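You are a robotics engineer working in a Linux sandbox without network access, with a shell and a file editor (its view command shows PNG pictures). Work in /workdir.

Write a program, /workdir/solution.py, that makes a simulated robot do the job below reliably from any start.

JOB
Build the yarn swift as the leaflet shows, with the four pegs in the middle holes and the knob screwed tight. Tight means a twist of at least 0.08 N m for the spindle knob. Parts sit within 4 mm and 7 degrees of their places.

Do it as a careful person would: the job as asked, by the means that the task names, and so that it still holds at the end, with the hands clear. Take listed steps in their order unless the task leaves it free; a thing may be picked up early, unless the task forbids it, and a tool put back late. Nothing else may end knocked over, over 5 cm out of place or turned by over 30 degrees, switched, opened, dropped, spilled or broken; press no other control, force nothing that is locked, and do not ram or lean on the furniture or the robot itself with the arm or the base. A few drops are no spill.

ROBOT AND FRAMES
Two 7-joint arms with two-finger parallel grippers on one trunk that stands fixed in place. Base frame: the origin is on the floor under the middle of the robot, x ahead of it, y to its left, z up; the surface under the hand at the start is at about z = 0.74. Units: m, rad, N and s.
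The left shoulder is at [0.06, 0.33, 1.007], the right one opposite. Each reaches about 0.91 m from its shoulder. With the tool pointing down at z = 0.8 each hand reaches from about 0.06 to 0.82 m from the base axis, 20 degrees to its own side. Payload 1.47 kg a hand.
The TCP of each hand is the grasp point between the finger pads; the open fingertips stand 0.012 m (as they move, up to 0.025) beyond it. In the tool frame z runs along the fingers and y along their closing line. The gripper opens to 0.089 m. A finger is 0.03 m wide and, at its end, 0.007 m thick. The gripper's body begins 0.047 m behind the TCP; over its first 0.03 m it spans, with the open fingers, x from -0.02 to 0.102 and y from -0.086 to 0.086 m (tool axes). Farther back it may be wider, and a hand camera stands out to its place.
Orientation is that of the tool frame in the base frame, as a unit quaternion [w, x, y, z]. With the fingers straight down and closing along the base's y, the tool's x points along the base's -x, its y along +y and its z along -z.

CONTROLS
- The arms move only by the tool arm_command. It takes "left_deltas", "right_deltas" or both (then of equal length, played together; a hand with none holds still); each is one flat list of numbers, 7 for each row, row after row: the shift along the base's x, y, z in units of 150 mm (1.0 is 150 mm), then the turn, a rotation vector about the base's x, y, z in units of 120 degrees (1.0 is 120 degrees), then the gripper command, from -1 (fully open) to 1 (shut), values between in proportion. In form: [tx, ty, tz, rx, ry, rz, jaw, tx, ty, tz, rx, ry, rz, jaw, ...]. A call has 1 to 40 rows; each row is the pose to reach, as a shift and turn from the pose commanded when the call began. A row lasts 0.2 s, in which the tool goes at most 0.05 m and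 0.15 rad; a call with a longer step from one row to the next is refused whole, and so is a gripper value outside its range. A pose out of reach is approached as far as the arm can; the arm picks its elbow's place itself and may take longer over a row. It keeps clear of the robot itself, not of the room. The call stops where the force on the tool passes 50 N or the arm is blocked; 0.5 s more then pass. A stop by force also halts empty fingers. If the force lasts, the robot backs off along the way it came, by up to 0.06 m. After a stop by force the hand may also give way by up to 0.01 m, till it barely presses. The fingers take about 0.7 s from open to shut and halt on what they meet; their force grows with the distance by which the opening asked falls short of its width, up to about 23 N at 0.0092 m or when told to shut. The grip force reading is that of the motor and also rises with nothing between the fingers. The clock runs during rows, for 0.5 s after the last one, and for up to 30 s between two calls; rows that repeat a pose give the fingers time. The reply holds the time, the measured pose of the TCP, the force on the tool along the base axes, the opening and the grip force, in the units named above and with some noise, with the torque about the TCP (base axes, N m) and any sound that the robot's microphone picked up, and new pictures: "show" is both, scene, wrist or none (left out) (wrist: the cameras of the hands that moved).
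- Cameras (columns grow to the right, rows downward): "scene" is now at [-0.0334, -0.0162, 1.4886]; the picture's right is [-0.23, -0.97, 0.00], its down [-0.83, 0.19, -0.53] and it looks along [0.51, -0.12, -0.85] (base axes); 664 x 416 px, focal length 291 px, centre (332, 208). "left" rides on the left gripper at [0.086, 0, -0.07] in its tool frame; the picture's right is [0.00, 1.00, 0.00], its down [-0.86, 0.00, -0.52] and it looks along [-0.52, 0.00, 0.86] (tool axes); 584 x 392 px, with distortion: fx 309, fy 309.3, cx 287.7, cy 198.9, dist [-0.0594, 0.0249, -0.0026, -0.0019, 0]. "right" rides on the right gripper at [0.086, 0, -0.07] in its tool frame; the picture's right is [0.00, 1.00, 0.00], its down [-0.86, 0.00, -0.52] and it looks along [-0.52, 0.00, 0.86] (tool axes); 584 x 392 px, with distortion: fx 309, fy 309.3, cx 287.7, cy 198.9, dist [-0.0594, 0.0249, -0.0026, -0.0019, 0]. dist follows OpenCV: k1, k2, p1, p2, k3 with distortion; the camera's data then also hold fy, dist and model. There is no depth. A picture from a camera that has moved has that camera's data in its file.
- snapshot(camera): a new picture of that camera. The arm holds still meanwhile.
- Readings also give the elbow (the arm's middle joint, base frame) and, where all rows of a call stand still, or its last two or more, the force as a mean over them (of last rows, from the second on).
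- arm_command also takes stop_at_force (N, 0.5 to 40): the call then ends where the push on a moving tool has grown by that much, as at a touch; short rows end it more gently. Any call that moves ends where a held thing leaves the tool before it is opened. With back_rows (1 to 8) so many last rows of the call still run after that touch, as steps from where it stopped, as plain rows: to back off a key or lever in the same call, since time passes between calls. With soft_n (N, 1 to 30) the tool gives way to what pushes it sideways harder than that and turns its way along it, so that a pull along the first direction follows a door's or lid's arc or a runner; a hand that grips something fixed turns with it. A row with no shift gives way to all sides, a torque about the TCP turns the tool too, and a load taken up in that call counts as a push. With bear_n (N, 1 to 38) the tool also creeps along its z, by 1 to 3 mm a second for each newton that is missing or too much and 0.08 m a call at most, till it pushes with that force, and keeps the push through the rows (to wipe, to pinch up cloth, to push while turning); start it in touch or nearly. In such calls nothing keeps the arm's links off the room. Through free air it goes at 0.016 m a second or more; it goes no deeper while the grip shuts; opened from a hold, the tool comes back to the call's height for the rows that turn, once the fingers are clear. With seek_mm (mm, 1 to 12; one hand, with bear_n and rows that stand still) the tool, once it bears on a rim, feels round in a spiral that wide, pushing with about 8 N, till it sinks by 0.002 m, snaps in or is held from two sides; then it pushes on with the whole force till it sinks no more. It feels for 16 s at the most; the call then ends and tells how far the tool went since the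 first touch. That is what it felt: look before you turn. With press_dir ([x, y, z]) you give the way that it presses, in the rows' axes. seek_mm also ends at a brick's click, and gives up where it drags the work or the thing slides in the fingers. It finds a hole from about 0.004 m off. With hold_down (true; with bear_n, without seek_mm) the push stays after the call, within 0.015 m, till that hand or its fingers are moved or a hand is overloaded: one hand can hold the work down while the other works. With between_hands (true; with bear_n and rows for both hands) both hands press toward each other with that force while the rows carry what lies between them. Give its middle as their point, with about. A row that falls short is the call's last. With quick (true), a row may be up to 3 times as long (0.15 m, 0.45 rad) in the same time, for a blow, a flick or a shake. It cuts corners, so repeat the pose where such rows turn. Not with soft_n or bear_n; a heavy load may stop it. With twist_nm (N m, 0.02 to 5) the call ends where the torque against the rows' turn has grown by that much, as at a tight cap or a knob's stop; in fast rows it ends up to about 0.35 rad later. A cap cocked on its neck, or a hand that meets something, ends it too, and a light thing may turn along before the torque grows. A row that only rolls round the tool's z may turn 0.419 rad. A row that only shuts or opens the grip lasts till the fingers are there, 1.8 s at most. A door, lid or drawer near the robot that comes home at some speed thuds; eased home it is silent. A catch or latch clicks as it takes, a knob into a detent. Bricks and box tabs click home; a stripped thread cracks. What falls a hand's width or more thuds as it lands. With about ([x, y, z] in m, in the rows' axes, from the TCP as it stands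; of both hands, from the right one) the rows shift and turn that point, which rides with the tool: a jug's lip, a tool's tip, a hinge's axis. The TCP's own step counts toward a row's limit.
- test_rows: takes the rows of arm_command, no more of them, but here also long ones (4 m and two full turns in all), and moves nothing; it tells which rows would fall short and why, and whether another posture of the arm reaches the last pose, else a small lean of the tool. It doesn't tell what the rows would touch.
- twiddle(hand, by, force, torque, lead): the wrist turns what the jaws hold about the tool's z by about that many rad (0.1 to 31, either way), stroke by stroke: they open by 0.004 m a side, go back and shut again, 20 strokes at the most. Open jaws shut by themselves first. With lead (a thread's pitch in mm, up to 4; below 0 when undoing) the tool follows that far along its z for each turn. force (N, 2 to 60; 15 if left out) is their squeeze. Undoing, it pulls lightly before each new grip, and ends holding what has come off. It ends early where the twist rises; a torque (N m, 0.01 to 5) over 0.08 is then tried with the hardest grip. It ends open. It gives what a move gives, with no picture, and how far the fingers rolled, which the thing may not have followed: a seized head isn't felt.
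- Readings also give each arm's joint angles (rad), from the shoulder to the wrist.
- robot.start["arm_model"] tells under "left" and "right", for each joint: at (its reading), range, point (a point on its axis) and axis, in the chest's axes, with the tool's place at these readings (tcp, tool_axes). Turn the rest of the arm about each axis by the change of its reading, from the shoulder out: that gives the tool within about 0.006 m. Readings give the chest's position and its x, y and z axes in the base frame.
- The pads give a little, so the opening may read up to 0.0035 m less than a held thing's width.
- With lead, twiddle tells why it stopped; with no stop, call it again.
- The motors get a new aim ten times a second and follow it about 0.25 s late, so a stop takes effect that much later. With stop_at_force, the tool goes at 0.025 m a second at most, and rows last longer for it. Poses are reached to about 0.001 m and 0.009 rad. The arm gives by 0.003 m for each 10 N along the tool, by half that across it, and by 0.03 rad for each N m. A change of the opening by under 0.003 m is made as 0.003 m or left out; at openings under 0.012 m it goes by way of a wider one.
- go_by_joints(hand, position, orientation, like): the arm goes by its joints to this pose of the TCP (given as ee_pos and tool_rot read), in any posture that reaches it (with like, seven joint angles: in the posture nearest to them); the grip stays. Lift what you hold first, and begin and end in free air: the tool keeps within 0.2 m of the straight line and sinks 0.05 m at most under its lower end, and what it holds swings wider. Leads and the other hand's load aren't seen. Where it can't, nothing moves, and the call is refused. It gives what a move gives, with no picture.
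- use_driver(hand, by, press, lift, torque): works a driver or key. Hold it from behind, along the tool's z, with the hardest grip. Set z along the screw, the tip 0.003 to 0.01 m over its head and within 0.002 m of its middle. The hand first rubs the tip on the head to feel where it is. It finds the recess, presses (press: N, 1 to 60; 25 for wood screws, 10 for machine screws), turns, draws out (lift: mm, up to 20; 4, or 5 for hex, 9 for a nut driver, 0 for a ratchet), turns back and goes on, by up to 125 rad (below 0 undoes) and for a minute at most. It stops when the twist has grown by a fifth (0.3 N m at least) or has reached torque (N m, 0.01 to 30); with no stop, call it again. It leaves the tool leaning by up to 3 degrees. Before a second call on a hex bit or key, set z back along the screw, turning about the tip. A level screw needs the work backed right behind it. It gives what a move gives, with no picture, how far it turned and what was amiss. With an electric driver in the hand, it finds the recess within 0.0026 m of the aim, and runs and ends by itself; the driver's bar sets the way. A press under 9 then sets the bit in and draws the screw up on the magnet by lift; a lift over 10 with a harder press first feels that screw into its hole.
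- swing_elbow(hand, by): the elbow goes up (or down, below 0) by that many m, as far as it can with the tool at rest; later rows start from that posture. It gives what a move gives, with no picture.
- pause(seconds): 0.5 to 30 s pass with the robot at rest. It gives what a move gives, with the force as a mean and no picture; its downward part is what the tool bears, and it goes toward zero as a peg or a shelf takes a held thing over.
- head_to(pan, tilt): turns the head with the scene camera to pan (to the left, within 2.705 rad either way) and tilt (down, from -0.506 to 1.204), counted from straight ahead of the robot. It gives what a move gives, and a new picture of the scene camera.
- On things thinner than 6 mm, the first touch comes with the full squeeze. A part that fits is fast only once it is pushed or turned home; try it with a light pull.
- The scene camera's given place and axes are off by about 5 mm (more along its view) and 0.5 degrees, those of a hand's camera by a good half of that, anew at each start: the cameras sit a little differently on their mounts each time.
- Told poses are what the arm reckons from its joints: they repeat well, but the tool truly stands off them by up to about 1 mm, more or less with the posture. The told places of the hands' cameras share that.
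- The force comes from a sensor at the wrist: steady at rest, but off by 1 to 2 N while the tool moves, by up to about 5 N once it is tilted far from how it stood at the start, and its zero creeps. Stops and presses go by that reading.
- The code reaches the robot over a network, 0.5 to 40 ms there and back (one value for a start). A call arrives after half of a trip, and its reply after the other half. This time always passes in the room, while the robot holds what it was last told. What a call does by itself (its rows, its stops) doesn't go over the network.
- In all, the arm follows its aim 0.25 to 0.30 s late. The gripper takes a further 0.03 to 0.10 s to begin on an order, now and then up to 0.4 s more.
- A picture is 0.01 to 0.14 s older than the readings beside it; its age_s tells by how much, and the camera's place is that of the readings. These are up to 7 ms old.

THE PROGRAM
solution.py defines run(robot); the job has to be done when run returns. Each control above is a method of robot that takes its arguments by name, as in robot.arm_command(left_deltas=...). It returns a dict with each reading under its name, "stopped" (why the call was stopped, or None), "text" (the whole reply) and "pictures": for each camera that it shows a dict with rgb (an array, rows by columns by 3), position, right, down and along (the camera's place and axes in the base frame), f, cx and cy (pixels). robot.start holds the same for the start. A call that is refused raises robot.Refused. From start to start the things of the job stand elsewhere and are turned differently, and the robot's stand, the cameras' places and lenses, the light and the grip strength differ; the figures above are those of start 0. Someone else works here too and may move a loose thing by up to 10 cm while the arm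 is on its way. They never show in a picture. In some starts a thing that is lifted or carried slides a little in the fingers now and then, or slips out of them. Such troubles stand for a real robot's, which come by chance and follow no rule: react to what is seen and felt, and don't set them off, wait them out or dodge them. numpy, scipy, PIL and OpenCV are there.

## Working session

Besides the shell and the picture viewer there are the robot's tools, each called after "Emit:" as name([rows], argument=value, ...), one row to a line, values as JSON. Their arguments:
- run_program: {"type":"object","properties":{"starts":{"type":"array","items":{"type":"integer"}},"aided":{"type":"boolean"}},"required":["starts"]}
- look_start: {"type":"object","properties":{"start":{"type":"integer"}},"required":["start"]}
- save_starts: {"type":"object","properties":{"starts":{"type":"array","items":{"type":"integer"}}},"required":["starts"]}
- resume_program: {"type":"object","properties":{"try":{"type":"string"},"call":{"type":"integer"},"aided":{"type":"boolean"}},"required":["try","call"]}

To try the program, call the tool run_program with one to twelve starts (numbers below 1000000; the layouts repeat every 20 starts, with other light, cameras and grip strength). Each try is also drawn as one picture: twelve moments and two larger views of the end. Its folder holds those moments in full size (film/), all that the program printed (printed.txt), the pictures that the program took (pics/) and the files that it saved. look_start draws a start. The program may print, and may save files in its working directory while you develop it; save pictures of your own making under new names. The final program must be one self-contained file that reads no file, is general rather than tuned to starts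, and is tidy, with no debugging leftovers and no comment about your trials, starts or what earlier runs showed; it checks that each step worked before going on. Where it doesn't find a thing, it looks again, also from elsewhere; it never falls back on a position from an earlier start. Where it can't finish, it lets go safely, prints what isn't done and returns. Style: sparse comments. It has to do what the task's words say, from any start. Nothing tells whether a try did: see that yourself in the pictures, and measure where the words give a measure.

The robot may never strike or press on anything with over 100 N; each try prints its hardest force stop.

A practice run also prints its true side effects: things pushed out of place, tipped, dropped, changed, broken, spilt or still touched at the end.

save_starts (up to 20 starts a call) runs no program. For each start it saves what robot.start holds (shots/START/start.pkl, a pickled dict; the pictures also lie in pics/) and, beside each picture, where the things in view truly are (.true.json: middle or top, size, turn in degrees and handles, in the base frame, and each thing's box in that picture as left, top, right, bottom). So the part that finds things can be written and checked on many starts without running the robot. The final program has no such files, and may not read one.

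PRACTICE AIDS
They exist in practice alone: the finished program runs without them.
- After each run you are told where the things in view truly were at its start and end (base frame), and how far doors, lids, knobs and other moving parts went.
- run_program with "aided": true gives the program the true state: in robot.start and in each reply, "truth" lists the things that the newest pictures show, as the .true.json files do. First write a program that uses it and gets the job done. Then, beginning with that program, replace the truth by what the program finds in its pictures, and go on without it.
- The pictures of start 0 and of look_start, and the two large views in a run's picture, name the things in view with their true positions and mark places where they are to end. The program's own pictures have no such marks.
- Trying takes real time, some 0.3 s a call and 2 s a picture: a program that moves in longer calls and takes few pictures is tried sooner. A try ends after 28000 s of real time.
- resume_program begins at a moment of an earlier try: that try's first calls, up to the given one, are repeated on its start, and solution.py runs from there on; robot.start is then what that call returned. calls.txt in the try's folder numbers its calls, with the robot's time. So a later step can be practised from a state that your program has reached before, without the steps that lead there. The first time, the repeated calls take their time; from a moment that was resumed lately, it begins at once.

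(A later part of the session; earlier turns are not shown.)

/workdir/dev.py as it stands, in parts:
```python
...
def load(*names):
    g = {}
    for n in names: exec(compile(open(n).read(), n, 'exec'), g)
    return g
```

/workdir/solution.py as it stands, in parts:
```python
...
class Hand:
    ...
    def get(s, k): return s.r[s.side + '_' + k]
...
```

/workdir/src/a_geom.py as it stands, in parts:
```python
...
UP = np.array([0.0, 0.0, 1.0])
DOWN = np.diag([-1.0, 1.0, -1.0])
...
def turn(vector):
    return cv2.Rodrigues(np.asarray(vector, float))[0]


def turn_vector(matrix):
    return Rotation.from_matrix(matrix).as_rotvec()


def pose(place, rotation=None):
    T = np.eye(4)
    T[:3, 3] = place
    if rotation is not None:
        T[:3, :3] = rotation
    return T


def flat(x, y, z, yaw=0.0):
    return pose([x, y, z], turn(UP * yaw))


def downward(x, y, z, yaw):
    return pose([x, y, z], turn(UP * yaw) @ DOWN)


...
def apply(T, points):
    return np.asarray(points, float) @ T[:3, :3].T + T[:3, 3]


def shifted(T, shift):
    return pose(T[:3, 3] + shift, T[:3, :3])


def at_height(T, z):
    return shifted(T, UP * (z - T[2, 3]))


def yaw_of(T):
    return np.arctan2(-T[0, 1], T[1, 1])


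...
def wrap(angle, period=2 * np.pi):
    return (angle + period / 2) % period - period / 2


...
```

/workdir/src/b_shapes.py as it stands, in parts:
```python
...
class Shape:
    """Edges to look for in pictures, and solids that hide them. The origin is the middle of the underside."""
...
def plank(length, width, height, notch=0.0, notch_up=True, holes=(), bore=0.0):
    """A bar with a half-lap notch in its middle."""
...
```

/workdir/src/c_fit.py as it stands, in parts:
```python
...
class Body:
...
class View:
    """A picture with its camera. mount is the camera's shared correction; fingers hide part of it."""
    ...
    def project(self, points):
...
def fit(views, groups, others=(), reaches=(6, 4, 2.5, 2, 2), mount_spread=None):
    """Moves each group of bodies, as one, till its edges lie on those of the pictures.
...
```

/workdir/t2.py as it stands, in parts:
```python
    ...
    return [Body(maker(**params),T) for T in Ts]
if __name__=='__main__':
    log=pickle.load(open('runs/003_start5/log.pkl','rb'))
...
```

View /workdir/v/a.png

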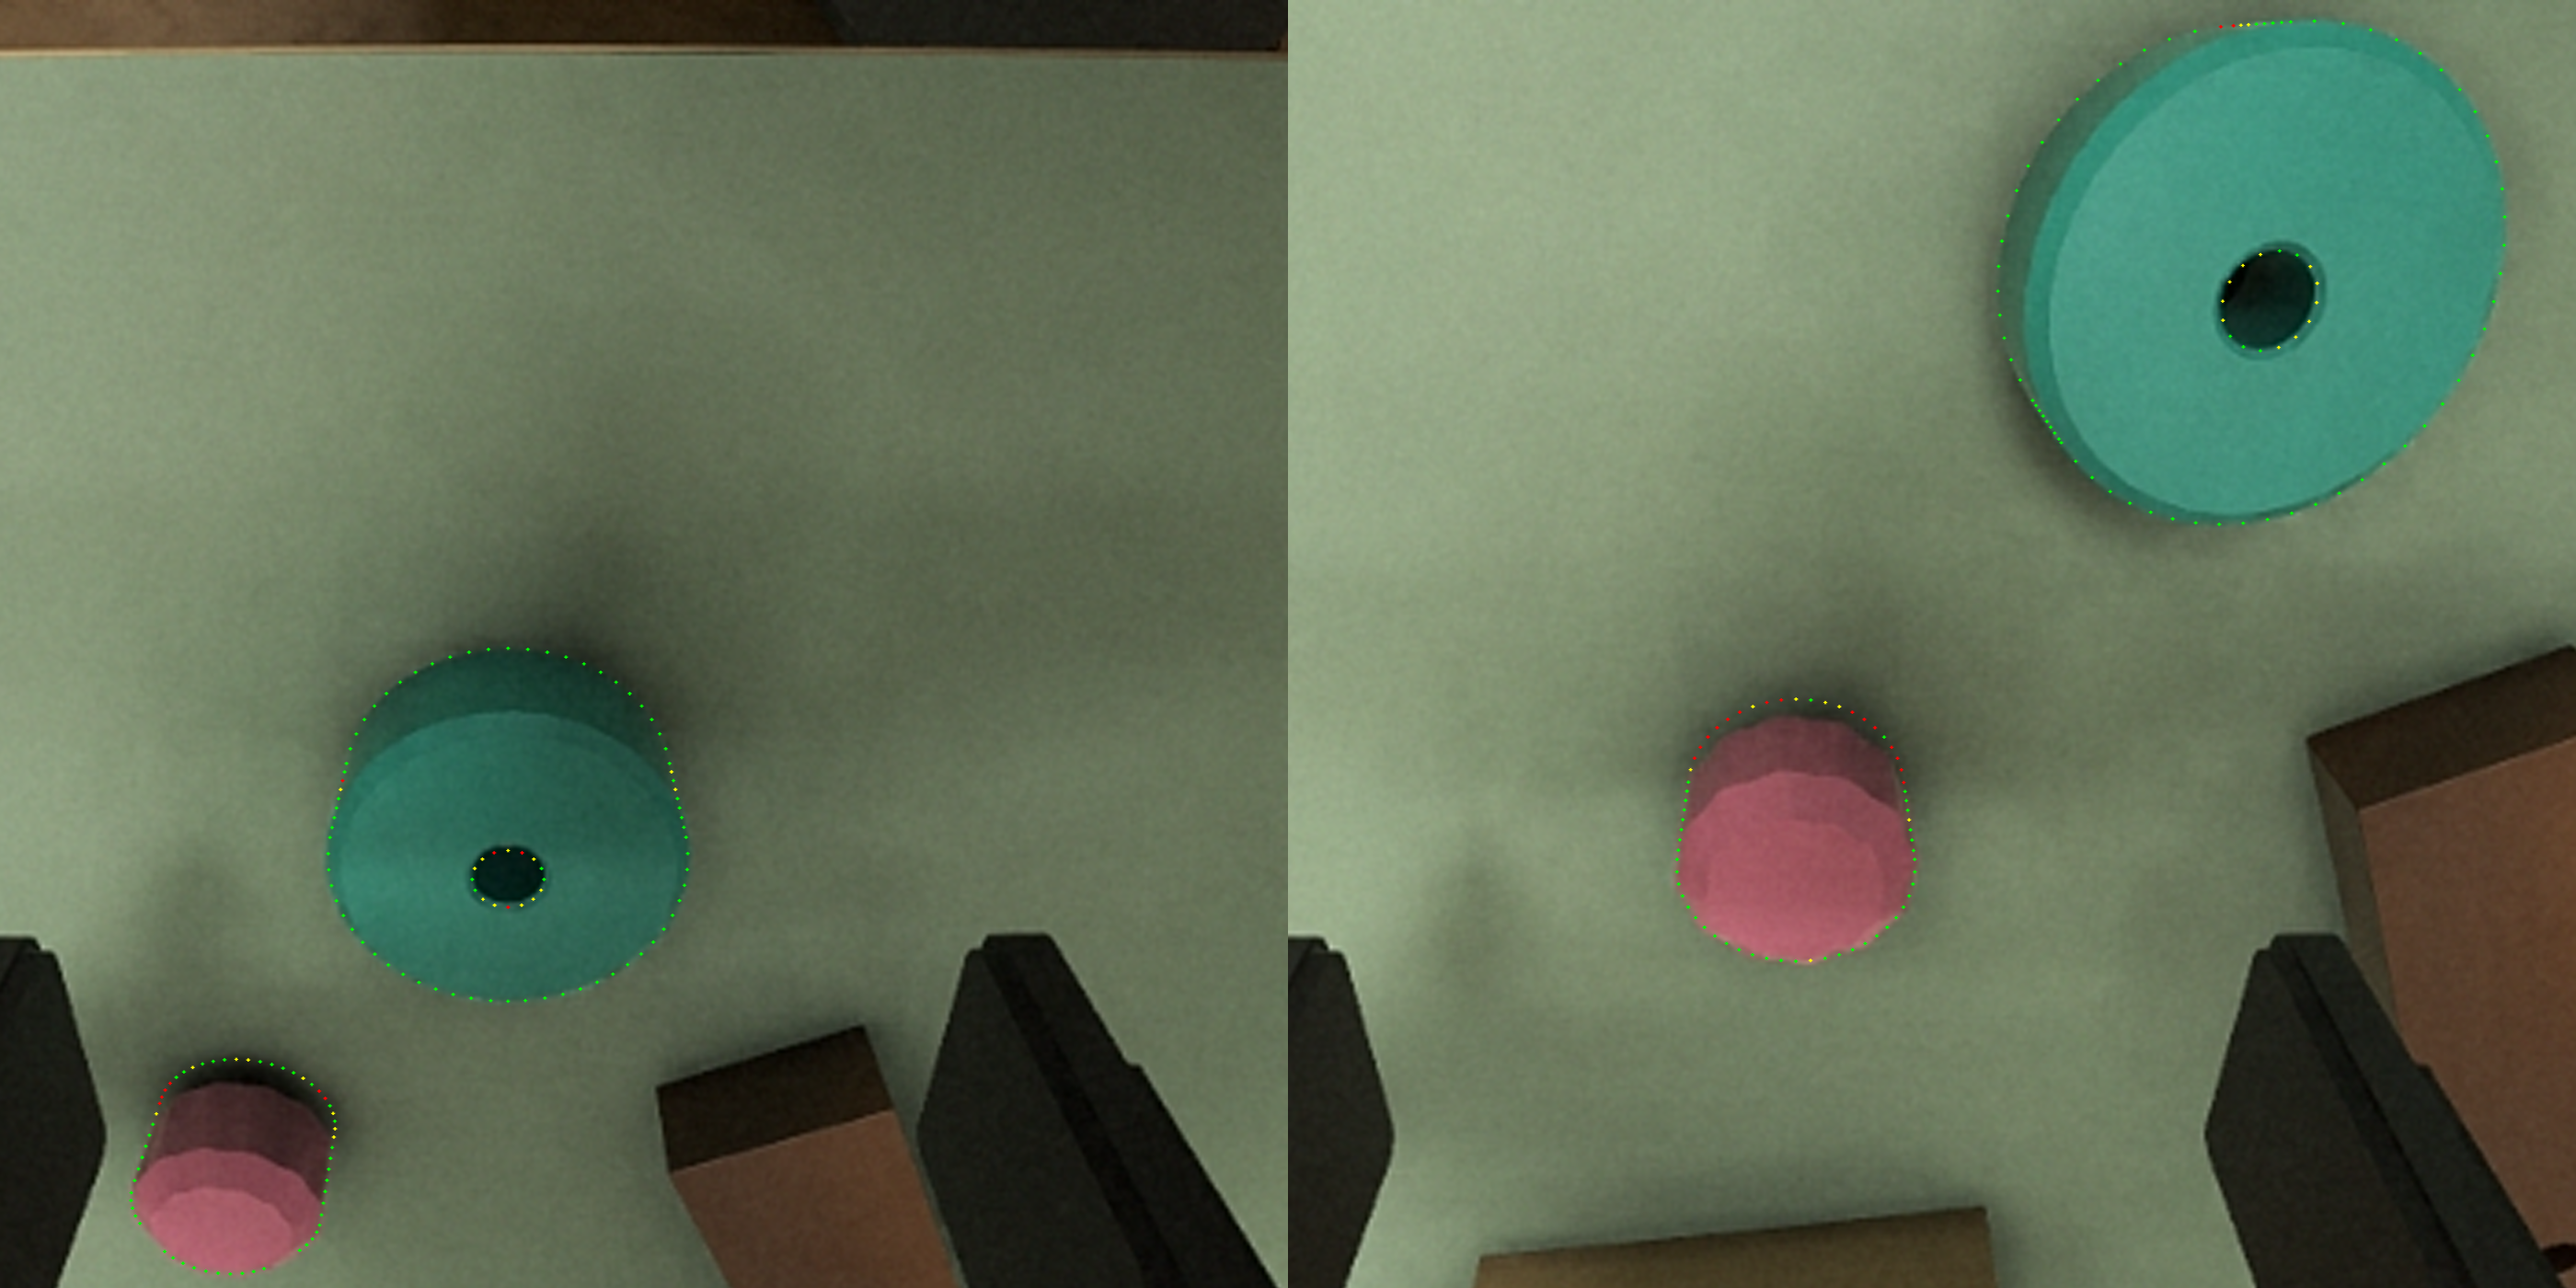

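```bash
cd /workdir; cat > src/e_hand.py <<'E'

# ---------------------------------------------------------------- arms

class Stuck(Exception):
    pass


def finger_reach(opening):
    """How far the fingertips stand beyond the TCP."""
    return 0.025 - 0.013 * (opening / 0.089) ** 2.4


def fingers_at(opening):
    shape, half, tip = Shape(), opening / 2, finger_reach(opening)
    for s in (-1, 1):
        for x, inner, outer, z0, z1 in ((0.009, -0.0005, 0.009, tip - 0.02, tip + 0.001),
                                        (0.017, -0.0005, 0.014, tip - 0.06, tip - 0.012),
                                        (0.020, 0.002, 0.045, tip - 0.08, tip - 0.040)):
            y0, y1 = sorted((s * (half + inner), s * (half + outer)))
            shape.boxes.append((np.array([-x, y0, z0]), np.array([x, y1, z1])))
    return shape


class Hand:
    def __init__(self, robot, side):
        self.robot, self.side = robot, side
        self.sign = 1 if side == 'left' else -1
        self.model = {key: np.array(value) for key, value in robot.start['arm_model'][side].items()}
        self.chest = pose(robot.start['chest position'], np.array(robot.start['chest axes']).T)
        self.shoulder = apply(self.chest, self.model['point'][0])
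        self.mount = Body(None, np.eye(4))
        self.jaw = -1.0
        self.note(robot.start)

    def note(self, reply):
        self.reply = reply
        w, x, y, z = reply[self.side + '_tool_rot']
        self.T = pose(reply[self.side + '_ee_pos'], Rotation.from_quat([x, y, z, w]).as_matrix())
        self.joints = np.array(reply[self.side + '_joint angles'])
        self.opening = reply[self.side + '_opening']
        self.force = np.array(reply.get(self.side + '_mean force', reply[self.side + '_contact_force']))
        return reply

    def forward(self, joints):
        """The tool's pose and its Jacobian at these joint angles."""
        T, axes, points = self.chest, [], []
        for angle, axis, point in zip(joints - self.model['at'], self.model['axis'], self.model['point']):
            axes.append(T[:3, :3] @ axis)
            points.append(apply(T, point))
            T = T @ pose(point, turn(axis * angle)) @ pose(-point)
        T = T @ pose(self.model['tcp'], self.model['tool_axes'].T)
        return T, np.hstack([np.cross(axes, T[:3, 3] - points), axes]).T

    def bearing(self, T):
        return np.arctan2(*(T[:2, 3] - self.shoulder[:2])[::-1])

    def wrist(self, T):
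        """The last joint's turn, about the vertical, with the elbow up."""
        return wrap(yaw_of(T) - self.bearing(T) - np.pi)

    def posture(self, T):
        """Joint angles for a pose with the elbow up, or None."""
        joints = np.array([-self.sign * self.bearing(T), 0, 0, 2.0, 0, 1.1, self.sign * self.wrist(T)])
        for _ in range(40):
            now, J = self.forward(joints)
            miss = np.r_[T[:3, 3] - now[:3, 3], turn_vector(T[:3, :3] @ now[:3, :3].T)]
            if np.abs(miss).max() < 3e-4:
                low, high = self.model['range'].T
                return joints if ((joints > low + 0.1) & (joints < high - 0.1)).all() else None
            J[:, 2] = 0
            joints = joints + np.clip(J.T @ np.linalg.solve(J @ J.T + 1e-4 * np.eye(6), miss), -0.4, 0.4)
        return None

    def rows(self, poses):
        rows = [np.r_[(T[:3, 3] - self.T[:3, 3]) / 0.15,
                      turn_vector(T[:3, :3] @ self.T[:3, :3].T) / np.radians(120), self.jaw] for T in poses]
        return {self.side + '_deltas': np.concatenate(rows).tolist()}

    def line(self, start, end, step):
        """Poses from start to end, turning the way that keeps the wrist off its stop."""
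        swing = wrap(self.bearing(end) - self.bearing(start)) + self.wrist(end) - self.wrist(start)
        lean = turn_vector(start[:3, :3].T @ turn(-UP * swing) @ end[:3, :3])
        shift = end[:3, 3] - start[:3, 3]
        count = int(max(np.linalg.norm(shift) / step, (abs(swing) + np.linalg.norm(lean)) / 0.14)) + 1
        return [pose(start[:3, 3] + shift * t, turn(UP * swing * t) @ start[:3, :3] @ turn(lean * t))
                for t in np.arange(1, count + 1) / count]

    def move(self, *targets, step=0.04, rest=0, **options):
        """Goes through the targets; tells whether the call was stopped."""
        poses = [self.T]
        for target in targets:
            poses += self.line(poses[-1], target, step)
        poses = poses[1:] + poses[-1:] * rest
        while poses:
            count = 1
            while count < min(len(poses), 40) and np.trace(poses[count][:3, :3] @ self.T[:3, :3].T) > -0.9:
                count += 1
            self.note(self.robot.arm_command(**self.rows(poses[:count]), **options))
            poses = poses[count:]
            if self.reply['stopped']:
                return True
        return False

    def grip(self, opening):
        self.jaw = float(np.clip(1 - 2 * opening / 0.089, -1, 1))
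        self.move(rest=1)

    def look(self):
        picture = self.robot.snapshot(camera=self.side)
        self.snap = picture
        picture = picture['pictures'][self.side]
        return View(picture, self.mount, [Body(fingers_at(self.opening), self.T)])

    def straighten(self, T):
        joints = self.posture(T)
        x, y, z, w = Rotation.from_matrix(T[:3, :3]).as_quat()
        self.note(self.robot.go_by_joints(hand=self.side, position=T[:3, 3].tolist(), orientation=[w, x, y, z],
                                          like=joints.tolist()))

E
cat > e3.py <<'E'
def run(robot):
    L = Hand(robot, 'left'); R = Hand(robot, 'right')
    log = []
    def st(h, tag):
        print(tag, h.side, h.T[:3, 3].round(4), round(yaw_of(h.T), 3), h.joints, h.posture(h.T).round(2) if h.posture(h.T) is not None else None, h.reply[h.side + '_elbow'], h.reply['stopped'], h.reply['clock'], h.opening, h.force)
    def shot(h, tag):
        v = h.look(); log.append((tag, h.side, h.snap, h.T, h.opening, (R if h is L else L).T)); return v
    for h in (L, R):
        st(h, 'start')
        T = shifted(h.T, np.array([0.36, h.sign * 0.36, 1.05]) - h.T[:3, 3])
        h.note(robot.arm_command(**h.rows([shifted(h.T, (T[:3, 3] - h.T[:3, 3]) * t) for t in np.linspace(0.05, 1, 20)])))
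        st(h, 'back')
        h.straighten(downward(0.33, h.sign * 0.42, 1.02, np.pi)); st(h, 'straight'); print(h.reply['text'])
    r = robot.head_to(pan=0, tilt=0.97); log.append(('scene', 'scene', r))
    T = {}
    for t in r['truth']: T.setdefault(t['name'], []).append(np.array(t['centre']))
    for h, c in ((L, T['swift arm'][0]), (R, T['cross foot'][0])):
        for yaw, z in ((1.5, 0.88), (3.0, 0.85), (4.6, 0.88), (5.0, 0.85)):
            h.move(downward(c[0], c[1], z, yaw), rest=1); st(h, 'cal'); shot(h, 'cal')
        if h is L: h.move(downward(0.35, 0.3, 0.95, np.pi))
    print(h.snap.keys())
    # the left camera looks sideways at what the right hand holds
    for name, width, z in (('spacer ring', 0.048, 0.772), ('spindle knob', 0.031, 0.774), ('yarn peg', 0.016, 0.835)):
        c = T[name][0]
        yaw = np.pi / 2 if name != 'spacer ring' else np.pi
        if name == 'spacer ring': yaw = 0.8
        R.move(at_height(R.T, 0.92), downward(c[0], c[1], 0.92, yaw)); R.grip(width + 0.02); st(R, 'over')
        R.move(downward(c[0], c[1], z + 0.05, yaw), rest=1); shot(R, 'over ' + name)
        R.move(downward(c[0], c[1], z, yaw), stop_at_force=4); st(R, 'down'); shot(R, 'down ' + name)
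        R.grip(0); st(R, 'shut'); shot(R, 'shut ' + name)
        R.move(downward(c[0], c[1], z + 0.03, yaw), step=0.005, rest=2); st(R, 'lift')
        R.move(downward(c[0], c[1], 0.96, yaw), downward(0.42, -0.1, 0.96, np.pi), rest=2); st(R, 'show'); shot(R, 'held ' + name)
        for yy in (np.pi, np.pi / 2):
            R.move(downward(0.42, -0.1, 0.96, yy), rest=1)
            for tilt, dz in ((1.0, 0), (1.35, -0.03)):
                Rm = turn(UP * -np.pi / 2) @ turn([0, -tilt, 0]) @ DOWN
                eye = np.array([0.42, -0.1 + 0.17, 0.93 + dz])
                Tl = pose(eye - Rm @ np.array([0.086, 0, -0.07]), Rm)
                L.move(Tl, rest=1); st(L, 'side'); shot(L, 'side ' + name)
        R.move(downward(c[0], c[1], 0.96, yaw), downward(c[0], c[1], z + 0.02, yaw), rest=1)
        R.move(downward(c[0], c[1], z - 0.002, yaw), stop_at_force=4); st(R, 'back')
        R.grip(width + 0.02)
    pickle.dump(log, open('log.pkl', 'wb'))
E
(cat src/a_geom.py src/b_shapes.py src/c_fit.py src/e_hand.py; echo "import pickle"; cat e3.py) > solution.py
```

```text
(no output)
```

Emit:
run_program(starts=[9], aided=true)

```text
start 9: the program ran to its end; ended at 146 s after 95 calls; force stops 0; side effects: none; picture: runs/004_start9/film.png
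truly, at the start (base frame, m): spindle foot middle [0.335, 0.051, 0.772], turned 2.0 degrees; cross foot middle [0.355, -0.236, 0.749], turned 32.0 degrees; spacer ring middle [0.519, -0.353, 0.75], turned -159.0 degrees; swift arm middle [0.373, 0.145, 0.748], turned 5.0 degrees; swift arm middle [0.397, 0.226, 0.748], turned 6.0 degrees; yarn peg middle [0.495, -0.216, 0.792], turned -90.0 degrees; yarn peg middle [0.496, -0.272, 0.792], turned -90.0 degrees; yarn peg middle [0.551, -0.215, 0.792], turned -90.0 degrees; yarn peg middle [0.552, -0.271, 0.792], turned -90.0 degrees; spindle knob middle [0.255, -0.362, 0.751], turned 26.0 degrees; leaflet middle [0.691, -0.001, 0.873], turned -88.0 degrees; peg holder middle [0.523, -0.244, 0.751], turned -90.0 degrees; pen blank middle [0.373, -0.427, 0.762], turned -90.0 degrees; pen rest middle [0.404, -0.455, 0.75], turned -90.0 degrees; pen blank middle [0.373, -0.483, 0.762], turned -90.0 degrees
truly, at the end (base frame, m): spindle foot middle [0.335, 0.051, 0.772], turned 2.0 degrees; cross foot middle [0.355, -0.236, 0.749], turned 32.0 degrees; spacer ring middle [0.519, -0.352, 0.75], turned -157.0 degrees; swift arm middle [0.373, 0.145, 0.748], turned 5.0 degrees; swift arm middle [0.397, 0.226, 0.748], turned 6.0 degrees; yarn peg middle [0.495, -0.215, 0.792], turned -90.0 degrees; yarn peg middle [0.496, -0.272, 0.792], turned -90.0 degrees; yarn peg middle [0.552, -0.215, 0.792], turned -90.0 degrees; yarn peg middle [0.552, -0.271, 0.792], turned -90.0 degrees; spindle knob middle [0.255, -0.362, 0.751], turned 25.0 degrees; peg holder middle [0.524, -0.243, 0.751], turned -90.0 degrees; pen blank middle [0.373, -0.427, 0.762], turned -90.0 degrees; pen rest middle [0.404, -0.455, 0.75], turned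 -90.0 degrees; leaflet middle [0.691, -0.001, 0.873], turned -88.0 degrees; pen blank middle [0.373, -0.483, 0.762], turned -90.0 degrees; pen block middle [0.434, -0.625, 0.759], turned -90.0 degrees
0.688] [0.37 0.02 0.   2.45 1.72 1.16 0.69] [0.114, 0.3102, 1.299] None 108.8 0.0888 [0.4 0.  1.7]
back right [ 0.2547 -0.3618  0.7733] 1.574 [ 0.705 -1.22  -1.367  3.084 -1.344  1.232  2.211] None [-0.1129, -0.5451, 1.1181] stopped in row 1 (right hand): the force on the tool changed by as much as was asked; the commanded pose now lies on the row's line, as far along as the tool got 113.9 0.0297 [-0.2 -0.2  0.7]
over right [ 0.4946 -0.2164  0.92  ] 1.568 [ 1.888 -0.536 -1.484  2.161 -0.606  1.115  2.29 ] [ 0.26 -0.01  0.    2.2  -0.    0.96  1.83] [0.1551, -0.452, 1.2609] None 120.4 0.0357 [-0.23 -0.01 -0.18]
down right [ 0.4948 -0.2159  0.8354] 1.571 [ 2.096 -0.576 -1.778  2.246 -0.737  0.913  2.356] [0.26 0.13 0.   2.29 0.   0.72 1.82] [0.1889, -0.4501, 1.2472] None 123.9 0.0357 [-0.1 -0.1  0.2]
shut right [ 0.4948 -0.216   0.8356] 1.571 [ 2.096 -0.576 -1.778  2.246 -0.737  0.913  2.356] [0.26 0.13 0.   2.3  0.   0.71 1.82] [0.1889, -0.4501, 1.2472] None 125.0 0.0145 [-0.1  -0.24  0.25]
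lift right [ 0.4953 -0.216   0.865 ] 1.571 [ 2.019 -0.546 -1.676  2.225 -0.672  0.974  2.318] [0.26 0.08 0.   2.27 0.   0.8  1.82] [0.175, -0.449, 1.2549] None 127.2 0.0145 [-0.31 -0.06 -0.12]
show right [ 0.4198 -0.1005  0.9594] 3.136 [ 2.14  -0.805 -1.271  2.15  -0.78   1.367  1.192] [ 0.57 -0.13  0.    2.21  0.    1.06  0.57] [0.2102, -0.472, 1.2208] None 131.2 0.0145 [-0.07 -0.06 -0.09]
side left [ 0.4197 -0.0362  0.9639] -1.577 [ 0.293 -0.045  0.246  2.353  1.424  0.833  1.058] [ 0.54 -0.04  0.    2.35  1.42  0.82  1.06] [0.0919, 0.3072, 1.3021] None 133.5 0.0888 [ 0.3 -0.3  1.3]
side left [ 0.4207 -0.0166  0.9688] -1.563 [0.213 0.019 0.154 2.445 1.721 1.162 0.689] [0.37 0.02 0.   2.45 1.72 1.16 0.69] [0.115, 0.31, 1.2992] None 134.8 0.0888 [0.7 0.  1.8]
side left [ 0.4198 -0.0357  0.9644] -1.575 [ 0.293 -0.049  0.244  2.354  1.429  0.834  1.052] [ 0.54 -0.05  0.    2.36  1.42  0.82  1.06] [0.0921, 0.3069, 1.3019] None 139.3 0.0888 [ 0.3 -0.4  1.2]
side left [ 0.42   -0.017   0.9681] -1.573 [0.215 0.021 0.152 2.442 1.712 1.162 0.688] [0.37 0.02 0.   2.44 1.71 1.17 0.69] [0.115, 0.3099, 1.2992] None 140.7 0.0888 [0.6 0.  1.7]
back right [ 0.495  -0.2155  0.8355] 1.571 [ 2.1   -0.569 -1.784  2.248 -0.731  0.906  2.354] [0.26 0.13 0.   2.3  0.   0.71 1.83] [0.189, -0.4478, 1.248] stopped in row 1 (right hand): the force on the tool changed by as much as was asked; the commanded pose now lies on the row's line, as far along as the tool got 144.6 0.0145 [ 0.1 -0.2  0.8]
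```

```bash
cd /workdir; grep -v "^left_\|^right_\|chest\|head\|clock" runs/004_start9/printed.txt | cut -c1-250 | head -34; python3 - <<'E'
import pickle,cv2,numpy as np
log=pickle.load(open('runs/004_start9/log.pkl','rb'))
ims=[l[2]['pictures'][l[1]]['rgb'][...,::-1] for l in log[9:]]
M=np.vstack([np.hstack([ims[i*8+j] for j in js]) for i in range(3) for js in ((0,1,2,3),(4,5,6,7))])
cv2.imwrite('v/a.png',cv2.resize(M,None,fx=0.8,fy=0.8,interpolation=cv2.INTER_AREA))
print(log[1][2]['text'])
E
```

```text
start left [0.4547 0.0864 1.0395] -0.0 [ 5.030e-01 -5.200e-02  4.900e-02  1.892e+00  2.000e-03  1.302e+00
 -2.590e+00] [ 0.55 -0.05  0.    1.89  0.    1.3  -2.59] [0.091, 0.3101, 1.3021] None 0.0 0.0888 [0. 0. 0.]
back left [0.36   0.3598 1.0501] -0.0 [ 0.459 -0.681 -0.403  2.34  -0.251  1.445 -2.969] None [-0.062, 0.4142, 1.265] None 4.6 0.0888 [0.3 0.  0.2]
straight left [0.3295 0.4201 1.0197] -3.14 [-3.260e-01 -6.810e-01  2.000e-03  2.477e+00  2.000e-03  1.342e+00
 -3.210e-01] [-0.32 -0.68  0.    2.48  0.    1.34 -0.32] [-0.0759, 0.2841, 1.2681] None 8.3 0.0888 [0.1 0.  0.1]
start right [ 0.3859 -0.2566  1.0678] -0.0 [ 1.279 -0.747 -0.726  2.187 -0.466  1.559 -2.435] [ 0.22 -0.49  0.    2.22  0.    1.42 -2.92] [0.0449, -0.5031, 1.2491] None 0.0 0.0888 [0. 0. 0.]
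back right [ 0.3601 -0.3609  1.0498] 0.0 [ 1.084 -0.979 -0.737  2.299 -0.592  1.656 -2.585] None [-0.0121, -0.542, 1.203] None 12.8 0.0888 [ 0.  -0.1  0. ]
straight right [ 0.3302 -0.4198  1.0201] -3.14 [-0.307 -0.677 -0.009  2.475 -0.009  1.344 -0.314] [-0.32 -0.68  0.    2.48 -0.    1.34 -0.32] [-0.0757, -0.2871, 1.2681] None 16.1 0.0888 [-0.1 -0.1  0.1]
cal left [0.3738 0.1443 0.8803] 1.497 [ 0.305 -0.23   0.229  2.546  0.068  0.826 -1.162] [ 0.54 -0.22  0.    2.55 -0.    0.82 -1.11] [0.0399, 0.3239, 1.3039] None 20.4 0.0888 [0.2 0.  0.3]
cal left [0.3731 0.1461 0.8499] 3.002 [ 0.143 -0.176  0.393  2.588  0.101  0.719  0.314] [ 0.53 -0.16  0.    2.59  0.    0.72  0.39] [0.054, 0.311, 1.3041] None 23.4 0.0888 [0.  0.1 0.2]
cal left [0.3731 0.1442 0.8806] -1.684 [-0.033 -0.271  0.565  2.548  0.192  0.833  1.843] [ 0.54 -0.23  0.    2.55 -0.    0.82  2.  ] [0.0249, 0.301, 1.301] None 26.6 0.0888 [ 0.1 -0.1 -0.1]
cal left [0.3725 0.145  0.8499] -1.284 [-0.099 -0.202  0.642  2.588  0.182  0.724  2.255] [ 0.54 -0.16  0.    2.59  0.    0.71  2.39] [0.0449, 0.2971, 1.302] None 27.9 0.0888 [0.  0.  0.1]
cal right [ 0.3546 -0.2364  0.8802] 1.497 [-0.483 -0.6    0.794  2.702  0.513  0.951  1.545] [ 0.31 -0.43  0.    2.73 -0.01  0.85  1.96] [-0.0419, -0.2341, 1.2699] None 34.4 0.0888 [ 0.1 -0.3  0.1]
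cal right [ 0.3557 -0.2354  0.85  ] 3.004 [-0.197 -0.4    0.532  2.754  0.295  0.763  0.22 ] [ 0.31 -0.35  0.    2.76  0.    0.73  0.44] [-0.0062, -0.2901, 1.2949] None 37.4 0.0888 [ 0.  -0.1  0. ]
cal right [ 0.3546 -0.236   0.8794] -1.684 [ 0.086 -0.442  0.229  2.724  0.129  0.853 -1.25 ] [ 0.31 -0.43  0.    2.73 -0.    0.85 -1.15] [-0.0199, -0.325, 1.2939] None 40.6 0.0888 [ 0.1  0.  -0.2]
cal right [ 0.355  -0.2364  0.8504] -1.284 [ 0.155 -0.36   0.161  2.763  0.084  0.738 -1.613] [ 0.31 -0.36  0.    2.76 -0.    0.74 -1.55] [0.0052, -0.3301, 1.3003] None 42.0 0.0888 [0.  0.  0.1]
dict_keys(['stopped', 'text', 'taken', 'truth', 'pictures'])
over right [ 0.5189 -0.3533  0.9199] 0.795 [-0.48   0.023  0.431  2.157 -0.01   0.965  2.304] [-0.05  0.02  0.    2.16  0.    0.97  2.29] [0.1191, -0.3359, 1.299] None 50.6 0.0681 [-0.12 -0.06  0.17]
down right [ 0.5186 -0.3536  0.7723] 0.797 [-0.489  0.337  0.426  2.279 -0.253  0.567  2.477] [-0.05  0.3   0.    2.29  0.    0.55  2.29] [0.1958, -0.3781, 1.268] None 54.5 0.0681 [0.  0.1 0.2]
shut right [ 0.5187 -0.3536  0.7725] 0.797 [-0.489  0.337  0.426  2.279 -0.253  0.567  2.477] [-0.05  0.3   0.    2.29  0.    0.55  2.29] [0.1958, -0.3781, 1.268] None 56.2 0.0444 [-0.03 -0.01  0.23]
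lift right [ 0.519  -0.3532  0.8019] 0.804 [-0.508  0.262  0.456  2.274 -0.188  0.637  2.424] [-0.05  0.23  0.    2.28  0.01  0.63  2.28] [0.177, -0.369, 1.278] None 58.4 0.0444 [-0.18 -0.1  -0.35]
show right [ 0.4204 -0.0994  0.96  ] -3.142 [-0.119 -0.166  0.656  2.204  0.117  1.072  0.475] [ 0.57 -0.13  0.    2.21  0.    1.07  0.57] [0.057, -0.2969, 1.3029] None 63.6 0.0444 [-0.29 -0.12 -0.15]
side left [ 0.42   -0.0353  0.9642] -1.576 [ 0.283 -0.047  0.253  2.353  1.421  0.836  1.063] [ 0.54 -0.05  0.    2.35  1.41  0.82  1.07] [0.0919, 0.307, 1.3019] None 69.1 0.0888 [ 0.3 -0.1  1.2]
side left [ 0.4196 -0.0165  0.9694] -1.566 [0.206 0.017 0.161 2.449 1.723 1.168 0.681] [0.37 0.02 0.   2.45 1.72 1.17 0.68] [0.1139, 0.3099, 1.2991] None 70.5 0.0888 [0.6 0.1 1.8]
side left [ 0.4201 -0.0364  0.9639] -1.572 [ 0.288 -0.047  0.253  2.353  1.428  0.827  1.058] [ 0.55 -0.05  0.    2.35  1.42  0.82  1.06] [0.092, 0.307, 1.3021] None 75.0 0.0888 [ 0.2 -0.3  1.1]
side left [ 0.4201 -0.0163  0.9689] -1.567 [0.206 0.021 0.157 2.447 1.723 1.171 0.682] [0.36 0.02 0.   2.45 1.72 1.17 0.68] [0.1151, 0.3099, 1.2989] None 76.3 0.0888 [0.6 0.1 1.6]
back right [ 0.5192 -0.3533  0.7724] 0.801 [-0.548  0.349  0.485  2.276 -0.297  0.574  2.503] [-0.05  0.31  0.    2.29  0.    0.55  2.29] [0.1948, -0.384, 1.2661] stopped in row 1 (right hand): the force on the tool changed by as much as was asked; t
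over right [ 0.2557 -0.3612  0.9196] 1.565 [-0.372 -1.068  0.195  2.932  0.18   1.271  1.246] [-0.16 -1.05  0.    2.94  0.    1.26  1.42] [-0.152, -0.2361, 1.193] None 86.5 0.0504 [ 0.22 -0.06  0.21]
down right [ 0.2546 -0.3617  0.7735] 1.574 [ 0.607 -0.953 -1.216  3.105 -1.194  0.97   2.135] None [-0.0989, -0.5007, 1.192] None 91.7 0.0504 [0. 0. 0.]
shut right [ 0.2546 -0.3616  0.7735] 1.574 [ 0.607 -0.953 -1.216  3.105 -1.194  0.97   2.135] None [-0.099, -0.501, 1.191] None 92.6 0.0297 [-0.01 -0.06  0.13]
lift right [ 0.2554 -0.3625  0.8039] 1.574 [ 0.553 -1.091 -1.047  3.094 -1.028  1.119  2.077] None [-0.127, -0.4991, 1.1651] None 95.0 0.0297 [-0.14 -0.12 -0.15]
show right [ 0.4204 -0.0992  0.9609] 3.134 [ 1.932 -0.447 -1.222  2.18  -0.459  1.166  0.944] [ 0.57 -0.13  0.    2.2  -0.    1.07  0.58] [0.1452, -0.4159, 1.2791] None 99.2 0.0297 [ 0.21  0.31 -0.01]
side left [ 0.42   -0.0356  0.9651] -1.573 [ 0.288 -0.051  0.251  2.354  1.424  0.831  1.061] [ 0.54 -0.05  0.    2.35  1.42  0.82  1.06] [0.0911, 0.3071, 1.3023] None 101.5 0.0888 [ 0.4 -0.3  1.4]
side left [ 0.4204 -0.0167  0.9687] -1.568 [0.209 0.021 0.157 2.445 1.721 1.166 0.684] [0.36 0.02 0.   2.44 1.72 1.17 0.69] [0.1149, 0.3098, 1.2991] None 102.8 0.0888 [0.6 0.  1.6]
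taken
```

View /workdir/v/a.png

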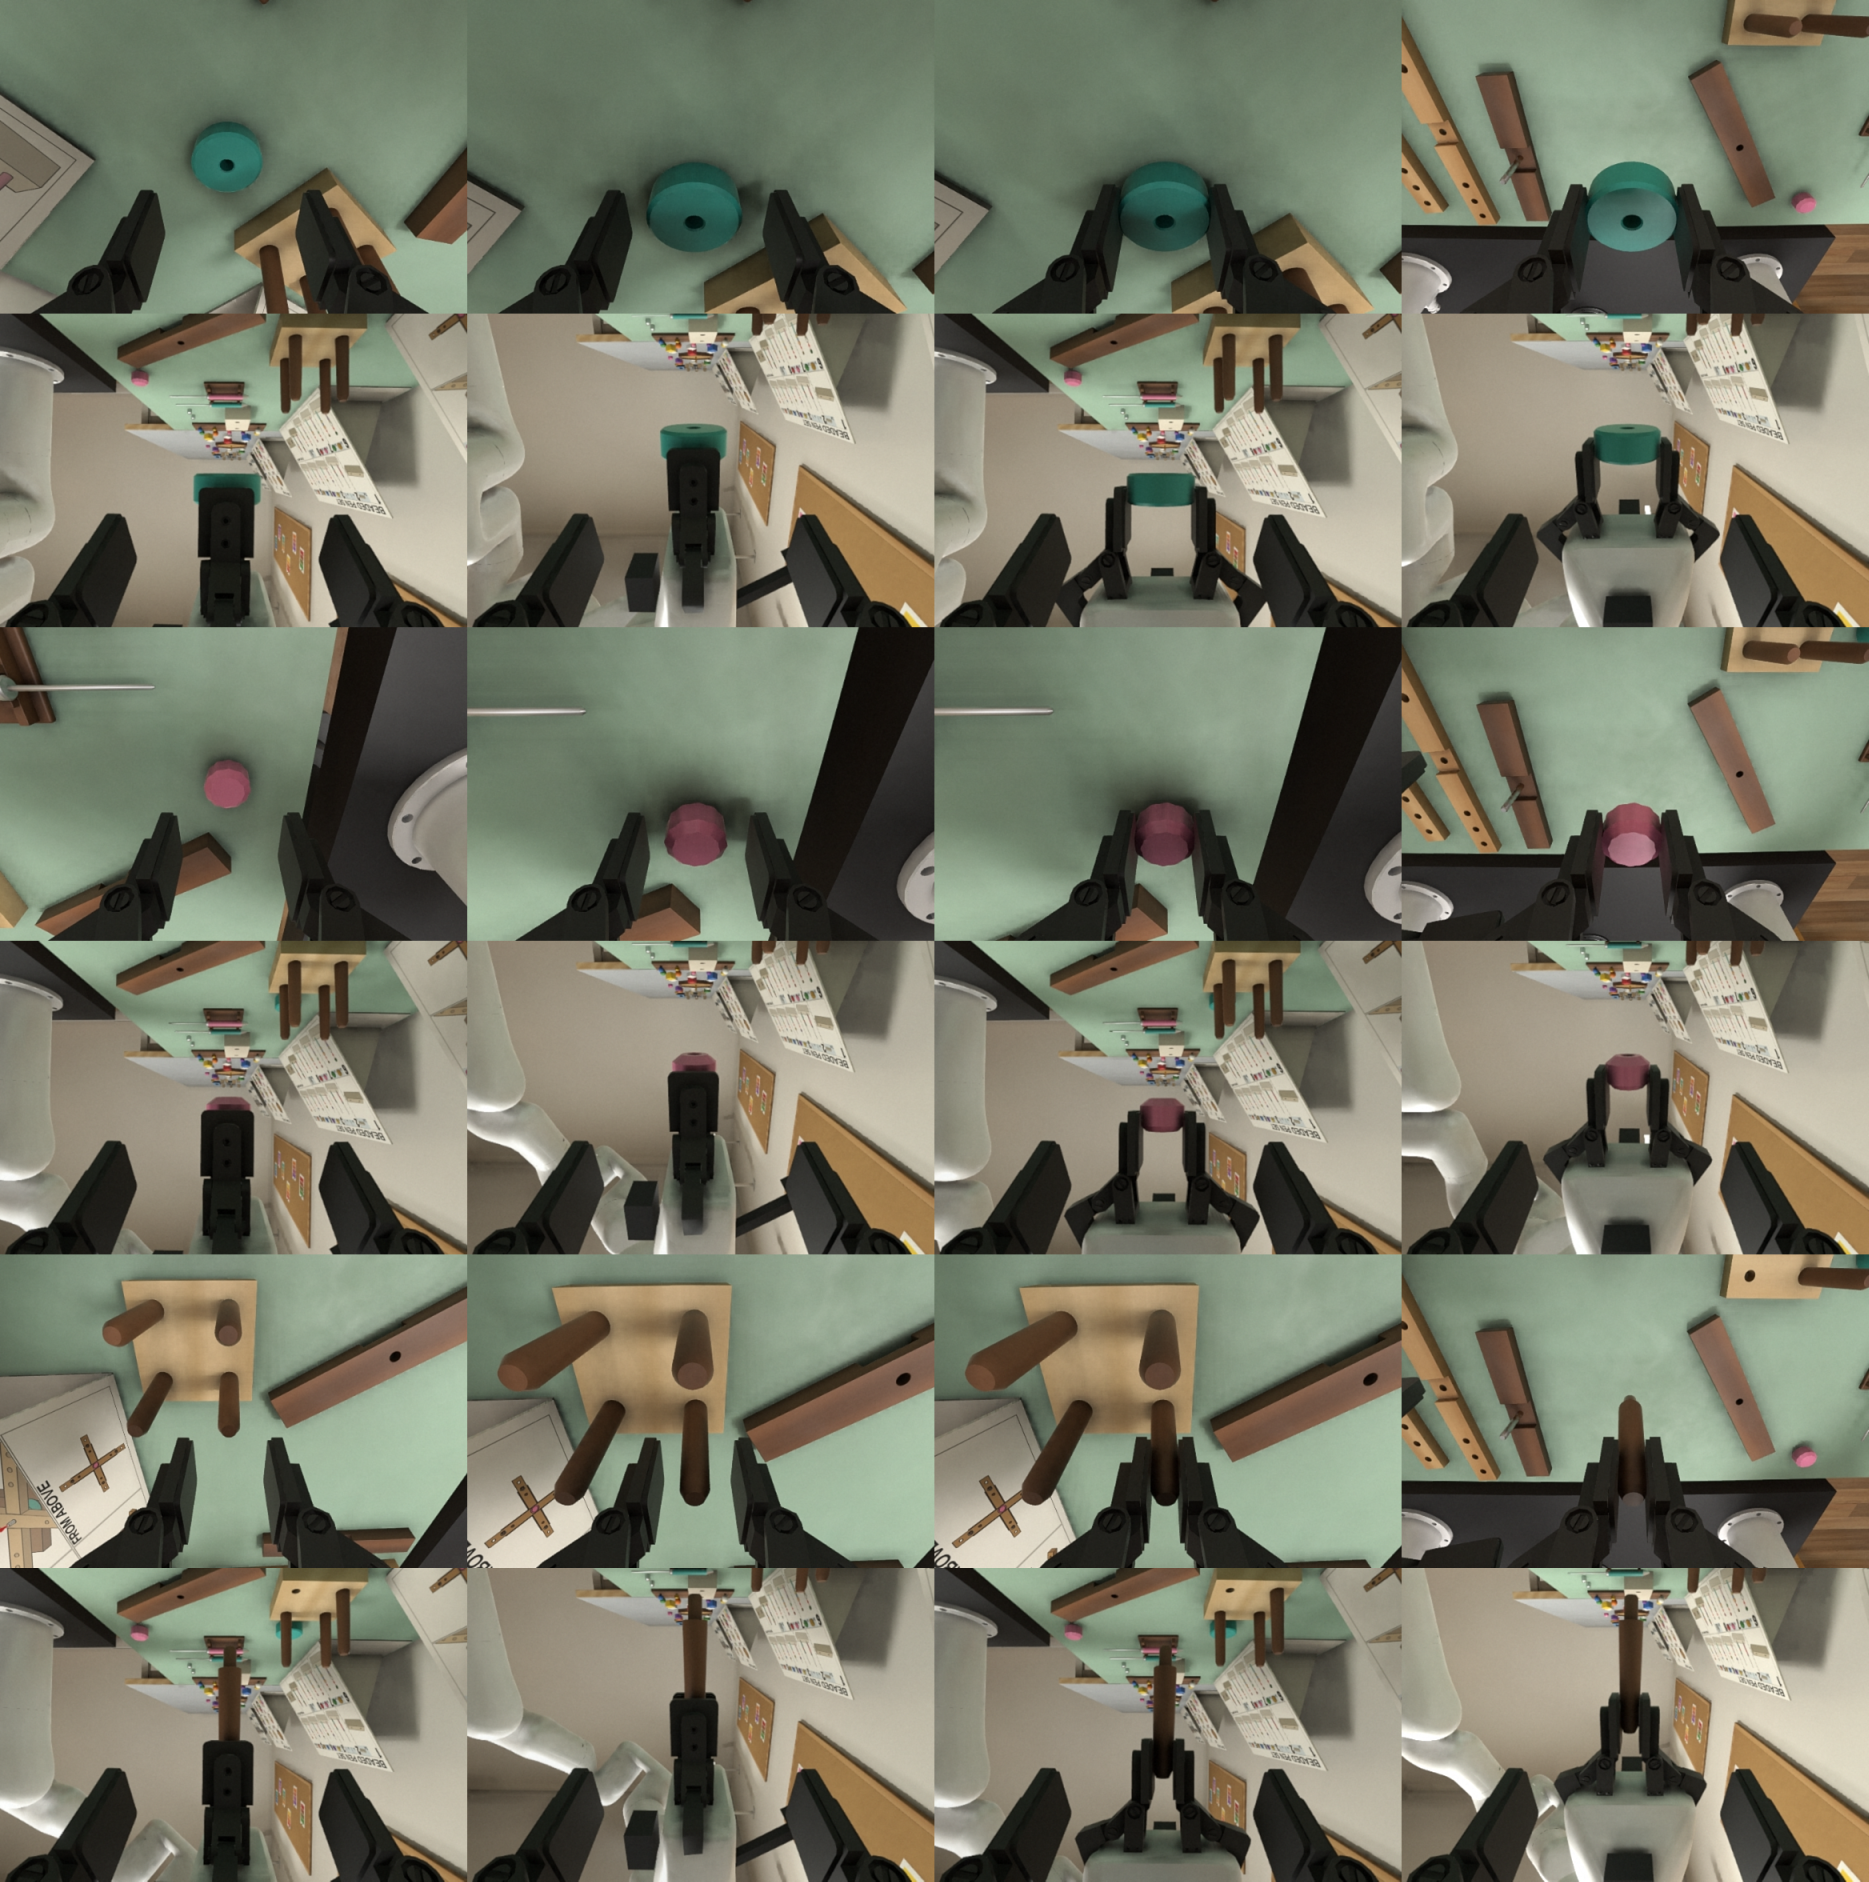

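```bash
cd /workdir; cat > t3.py <<'E'
from t2 import *
log=pickle.load(open('runs/004_start9/log.pkl','rb'))
G=load('src/a_geom.py','src/b_shapes.py','src/c_fit.py','src/e_hand.py'); fingers_at=G['fingers_at']
M={s:Body(None,np.eye(4)) for s in('left','right')}
def V(i):
    l=log[i]; return View(l[2]['pictures'][l[1]],M[l[1]],[Body(fingers_at(l[4]),l[3])])
def arm(up,hs=(0.08,0.11,0.14),hr=0.0048,notch=0.031,bore=0.0045): return plank(0.32,0.03,0.016,notch,up,[(s*h,hr) for h in hs for s in(-1,1)],bore)
A=Body(arm(True),flat(0.373,0.145,0.74,np.radians(5)));B=Body(arm(False),flat(0.397,0.226,0.74,np.radians(6)))
C=Body(plank(0.22,0.036,0.018,0.037,False,bore=0.0045),flat(0.355,-0.236,0.74,np.radians(32)))
sp=np.array([0.002,0.002,0,0,0,0.02]); ms=np.array([.003]*3+[.01]*3)
fit([V(i) for i in range(1,5)],[([b],sp) for b in (A,B)],reaches=(12,8,6,4,3,2,2,2),mount_spread=ms)
fit([V(i) for i in range(5,9)],[([b],sp) for b in (C,)],reaches=(12,8,6,4,3,2,2,2),mount_spread=ms)
for s in M: print(s,M[s].T[:3,3]*1000,np.degrees(turn_vector(M[s].T[:3,:3])))
for b in (A,B,C): print(b.T[:3,3],np.degrees(yaw_of(b.T)))
def ortho(i,hz,w=0.04,z0=-0.02,z1=0.1,k=8000,ax=1):
    l=log[i]; T=l[5]; v=V(i)
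    u=np.arange(-w,w,1/k); z=np.arange(z0,z1,1/k); U,Z=np.meshgrid(u,z)
    P=np.zeros(U.shape+(3,)); P[...,ax]=U; P[...,2]=Z
    px=v.project(apply(T,P)).astype(np.float32)
    im=cv2.remap(v.rgb[...,::-1],px,None,cv2.INTER_CUBIC); im=(255*(im/255.)**0.6).astype(np.uint8)
    for zz in np.arange(z0,z1,0.005):
        y=int((zz-z0)*k); cv2.line(im,(0,y),(14,y),(0,255,255)); cv2.line(im,(int(w*k)-4,y),(int(w*k)+4,y),(0,255,255));cv2.putText(im,'%d'%round(zz*1000),(16,y+4),0,0.4,(0,255,255))
    for uu in np.arange(-w,w,0.005):
        x=int((uu+w)*k); cv2.line(im,(x,0),(x,14),(0,255,255))
    return im
if __name__=='__main__':
    cv2.imwrite('v/a.png',np.hstack([ortho(15,0),ortho(23,0,w=.03),ortho(31,0,w=.025),ortho(29,0,w=.025,ax=0)]))
E
python3 t3.py
```

```text
left [1.62165409 1.88993344 0.46308518] [-0.03966767 -0.17110176 -0.38784404]
right [ 0.80118841  0.32242754 -1.15345655] [-0.3800333  -0.18872447 -0.16618859]
[0.37275322 0.14444506 0.74      ] 4.7967927115598386
[0.39687273 0.225777   0.74      ] 6.24664170503869
[ 0.35628255 -0.23568122  0.74      ] 32.00224885401016
```

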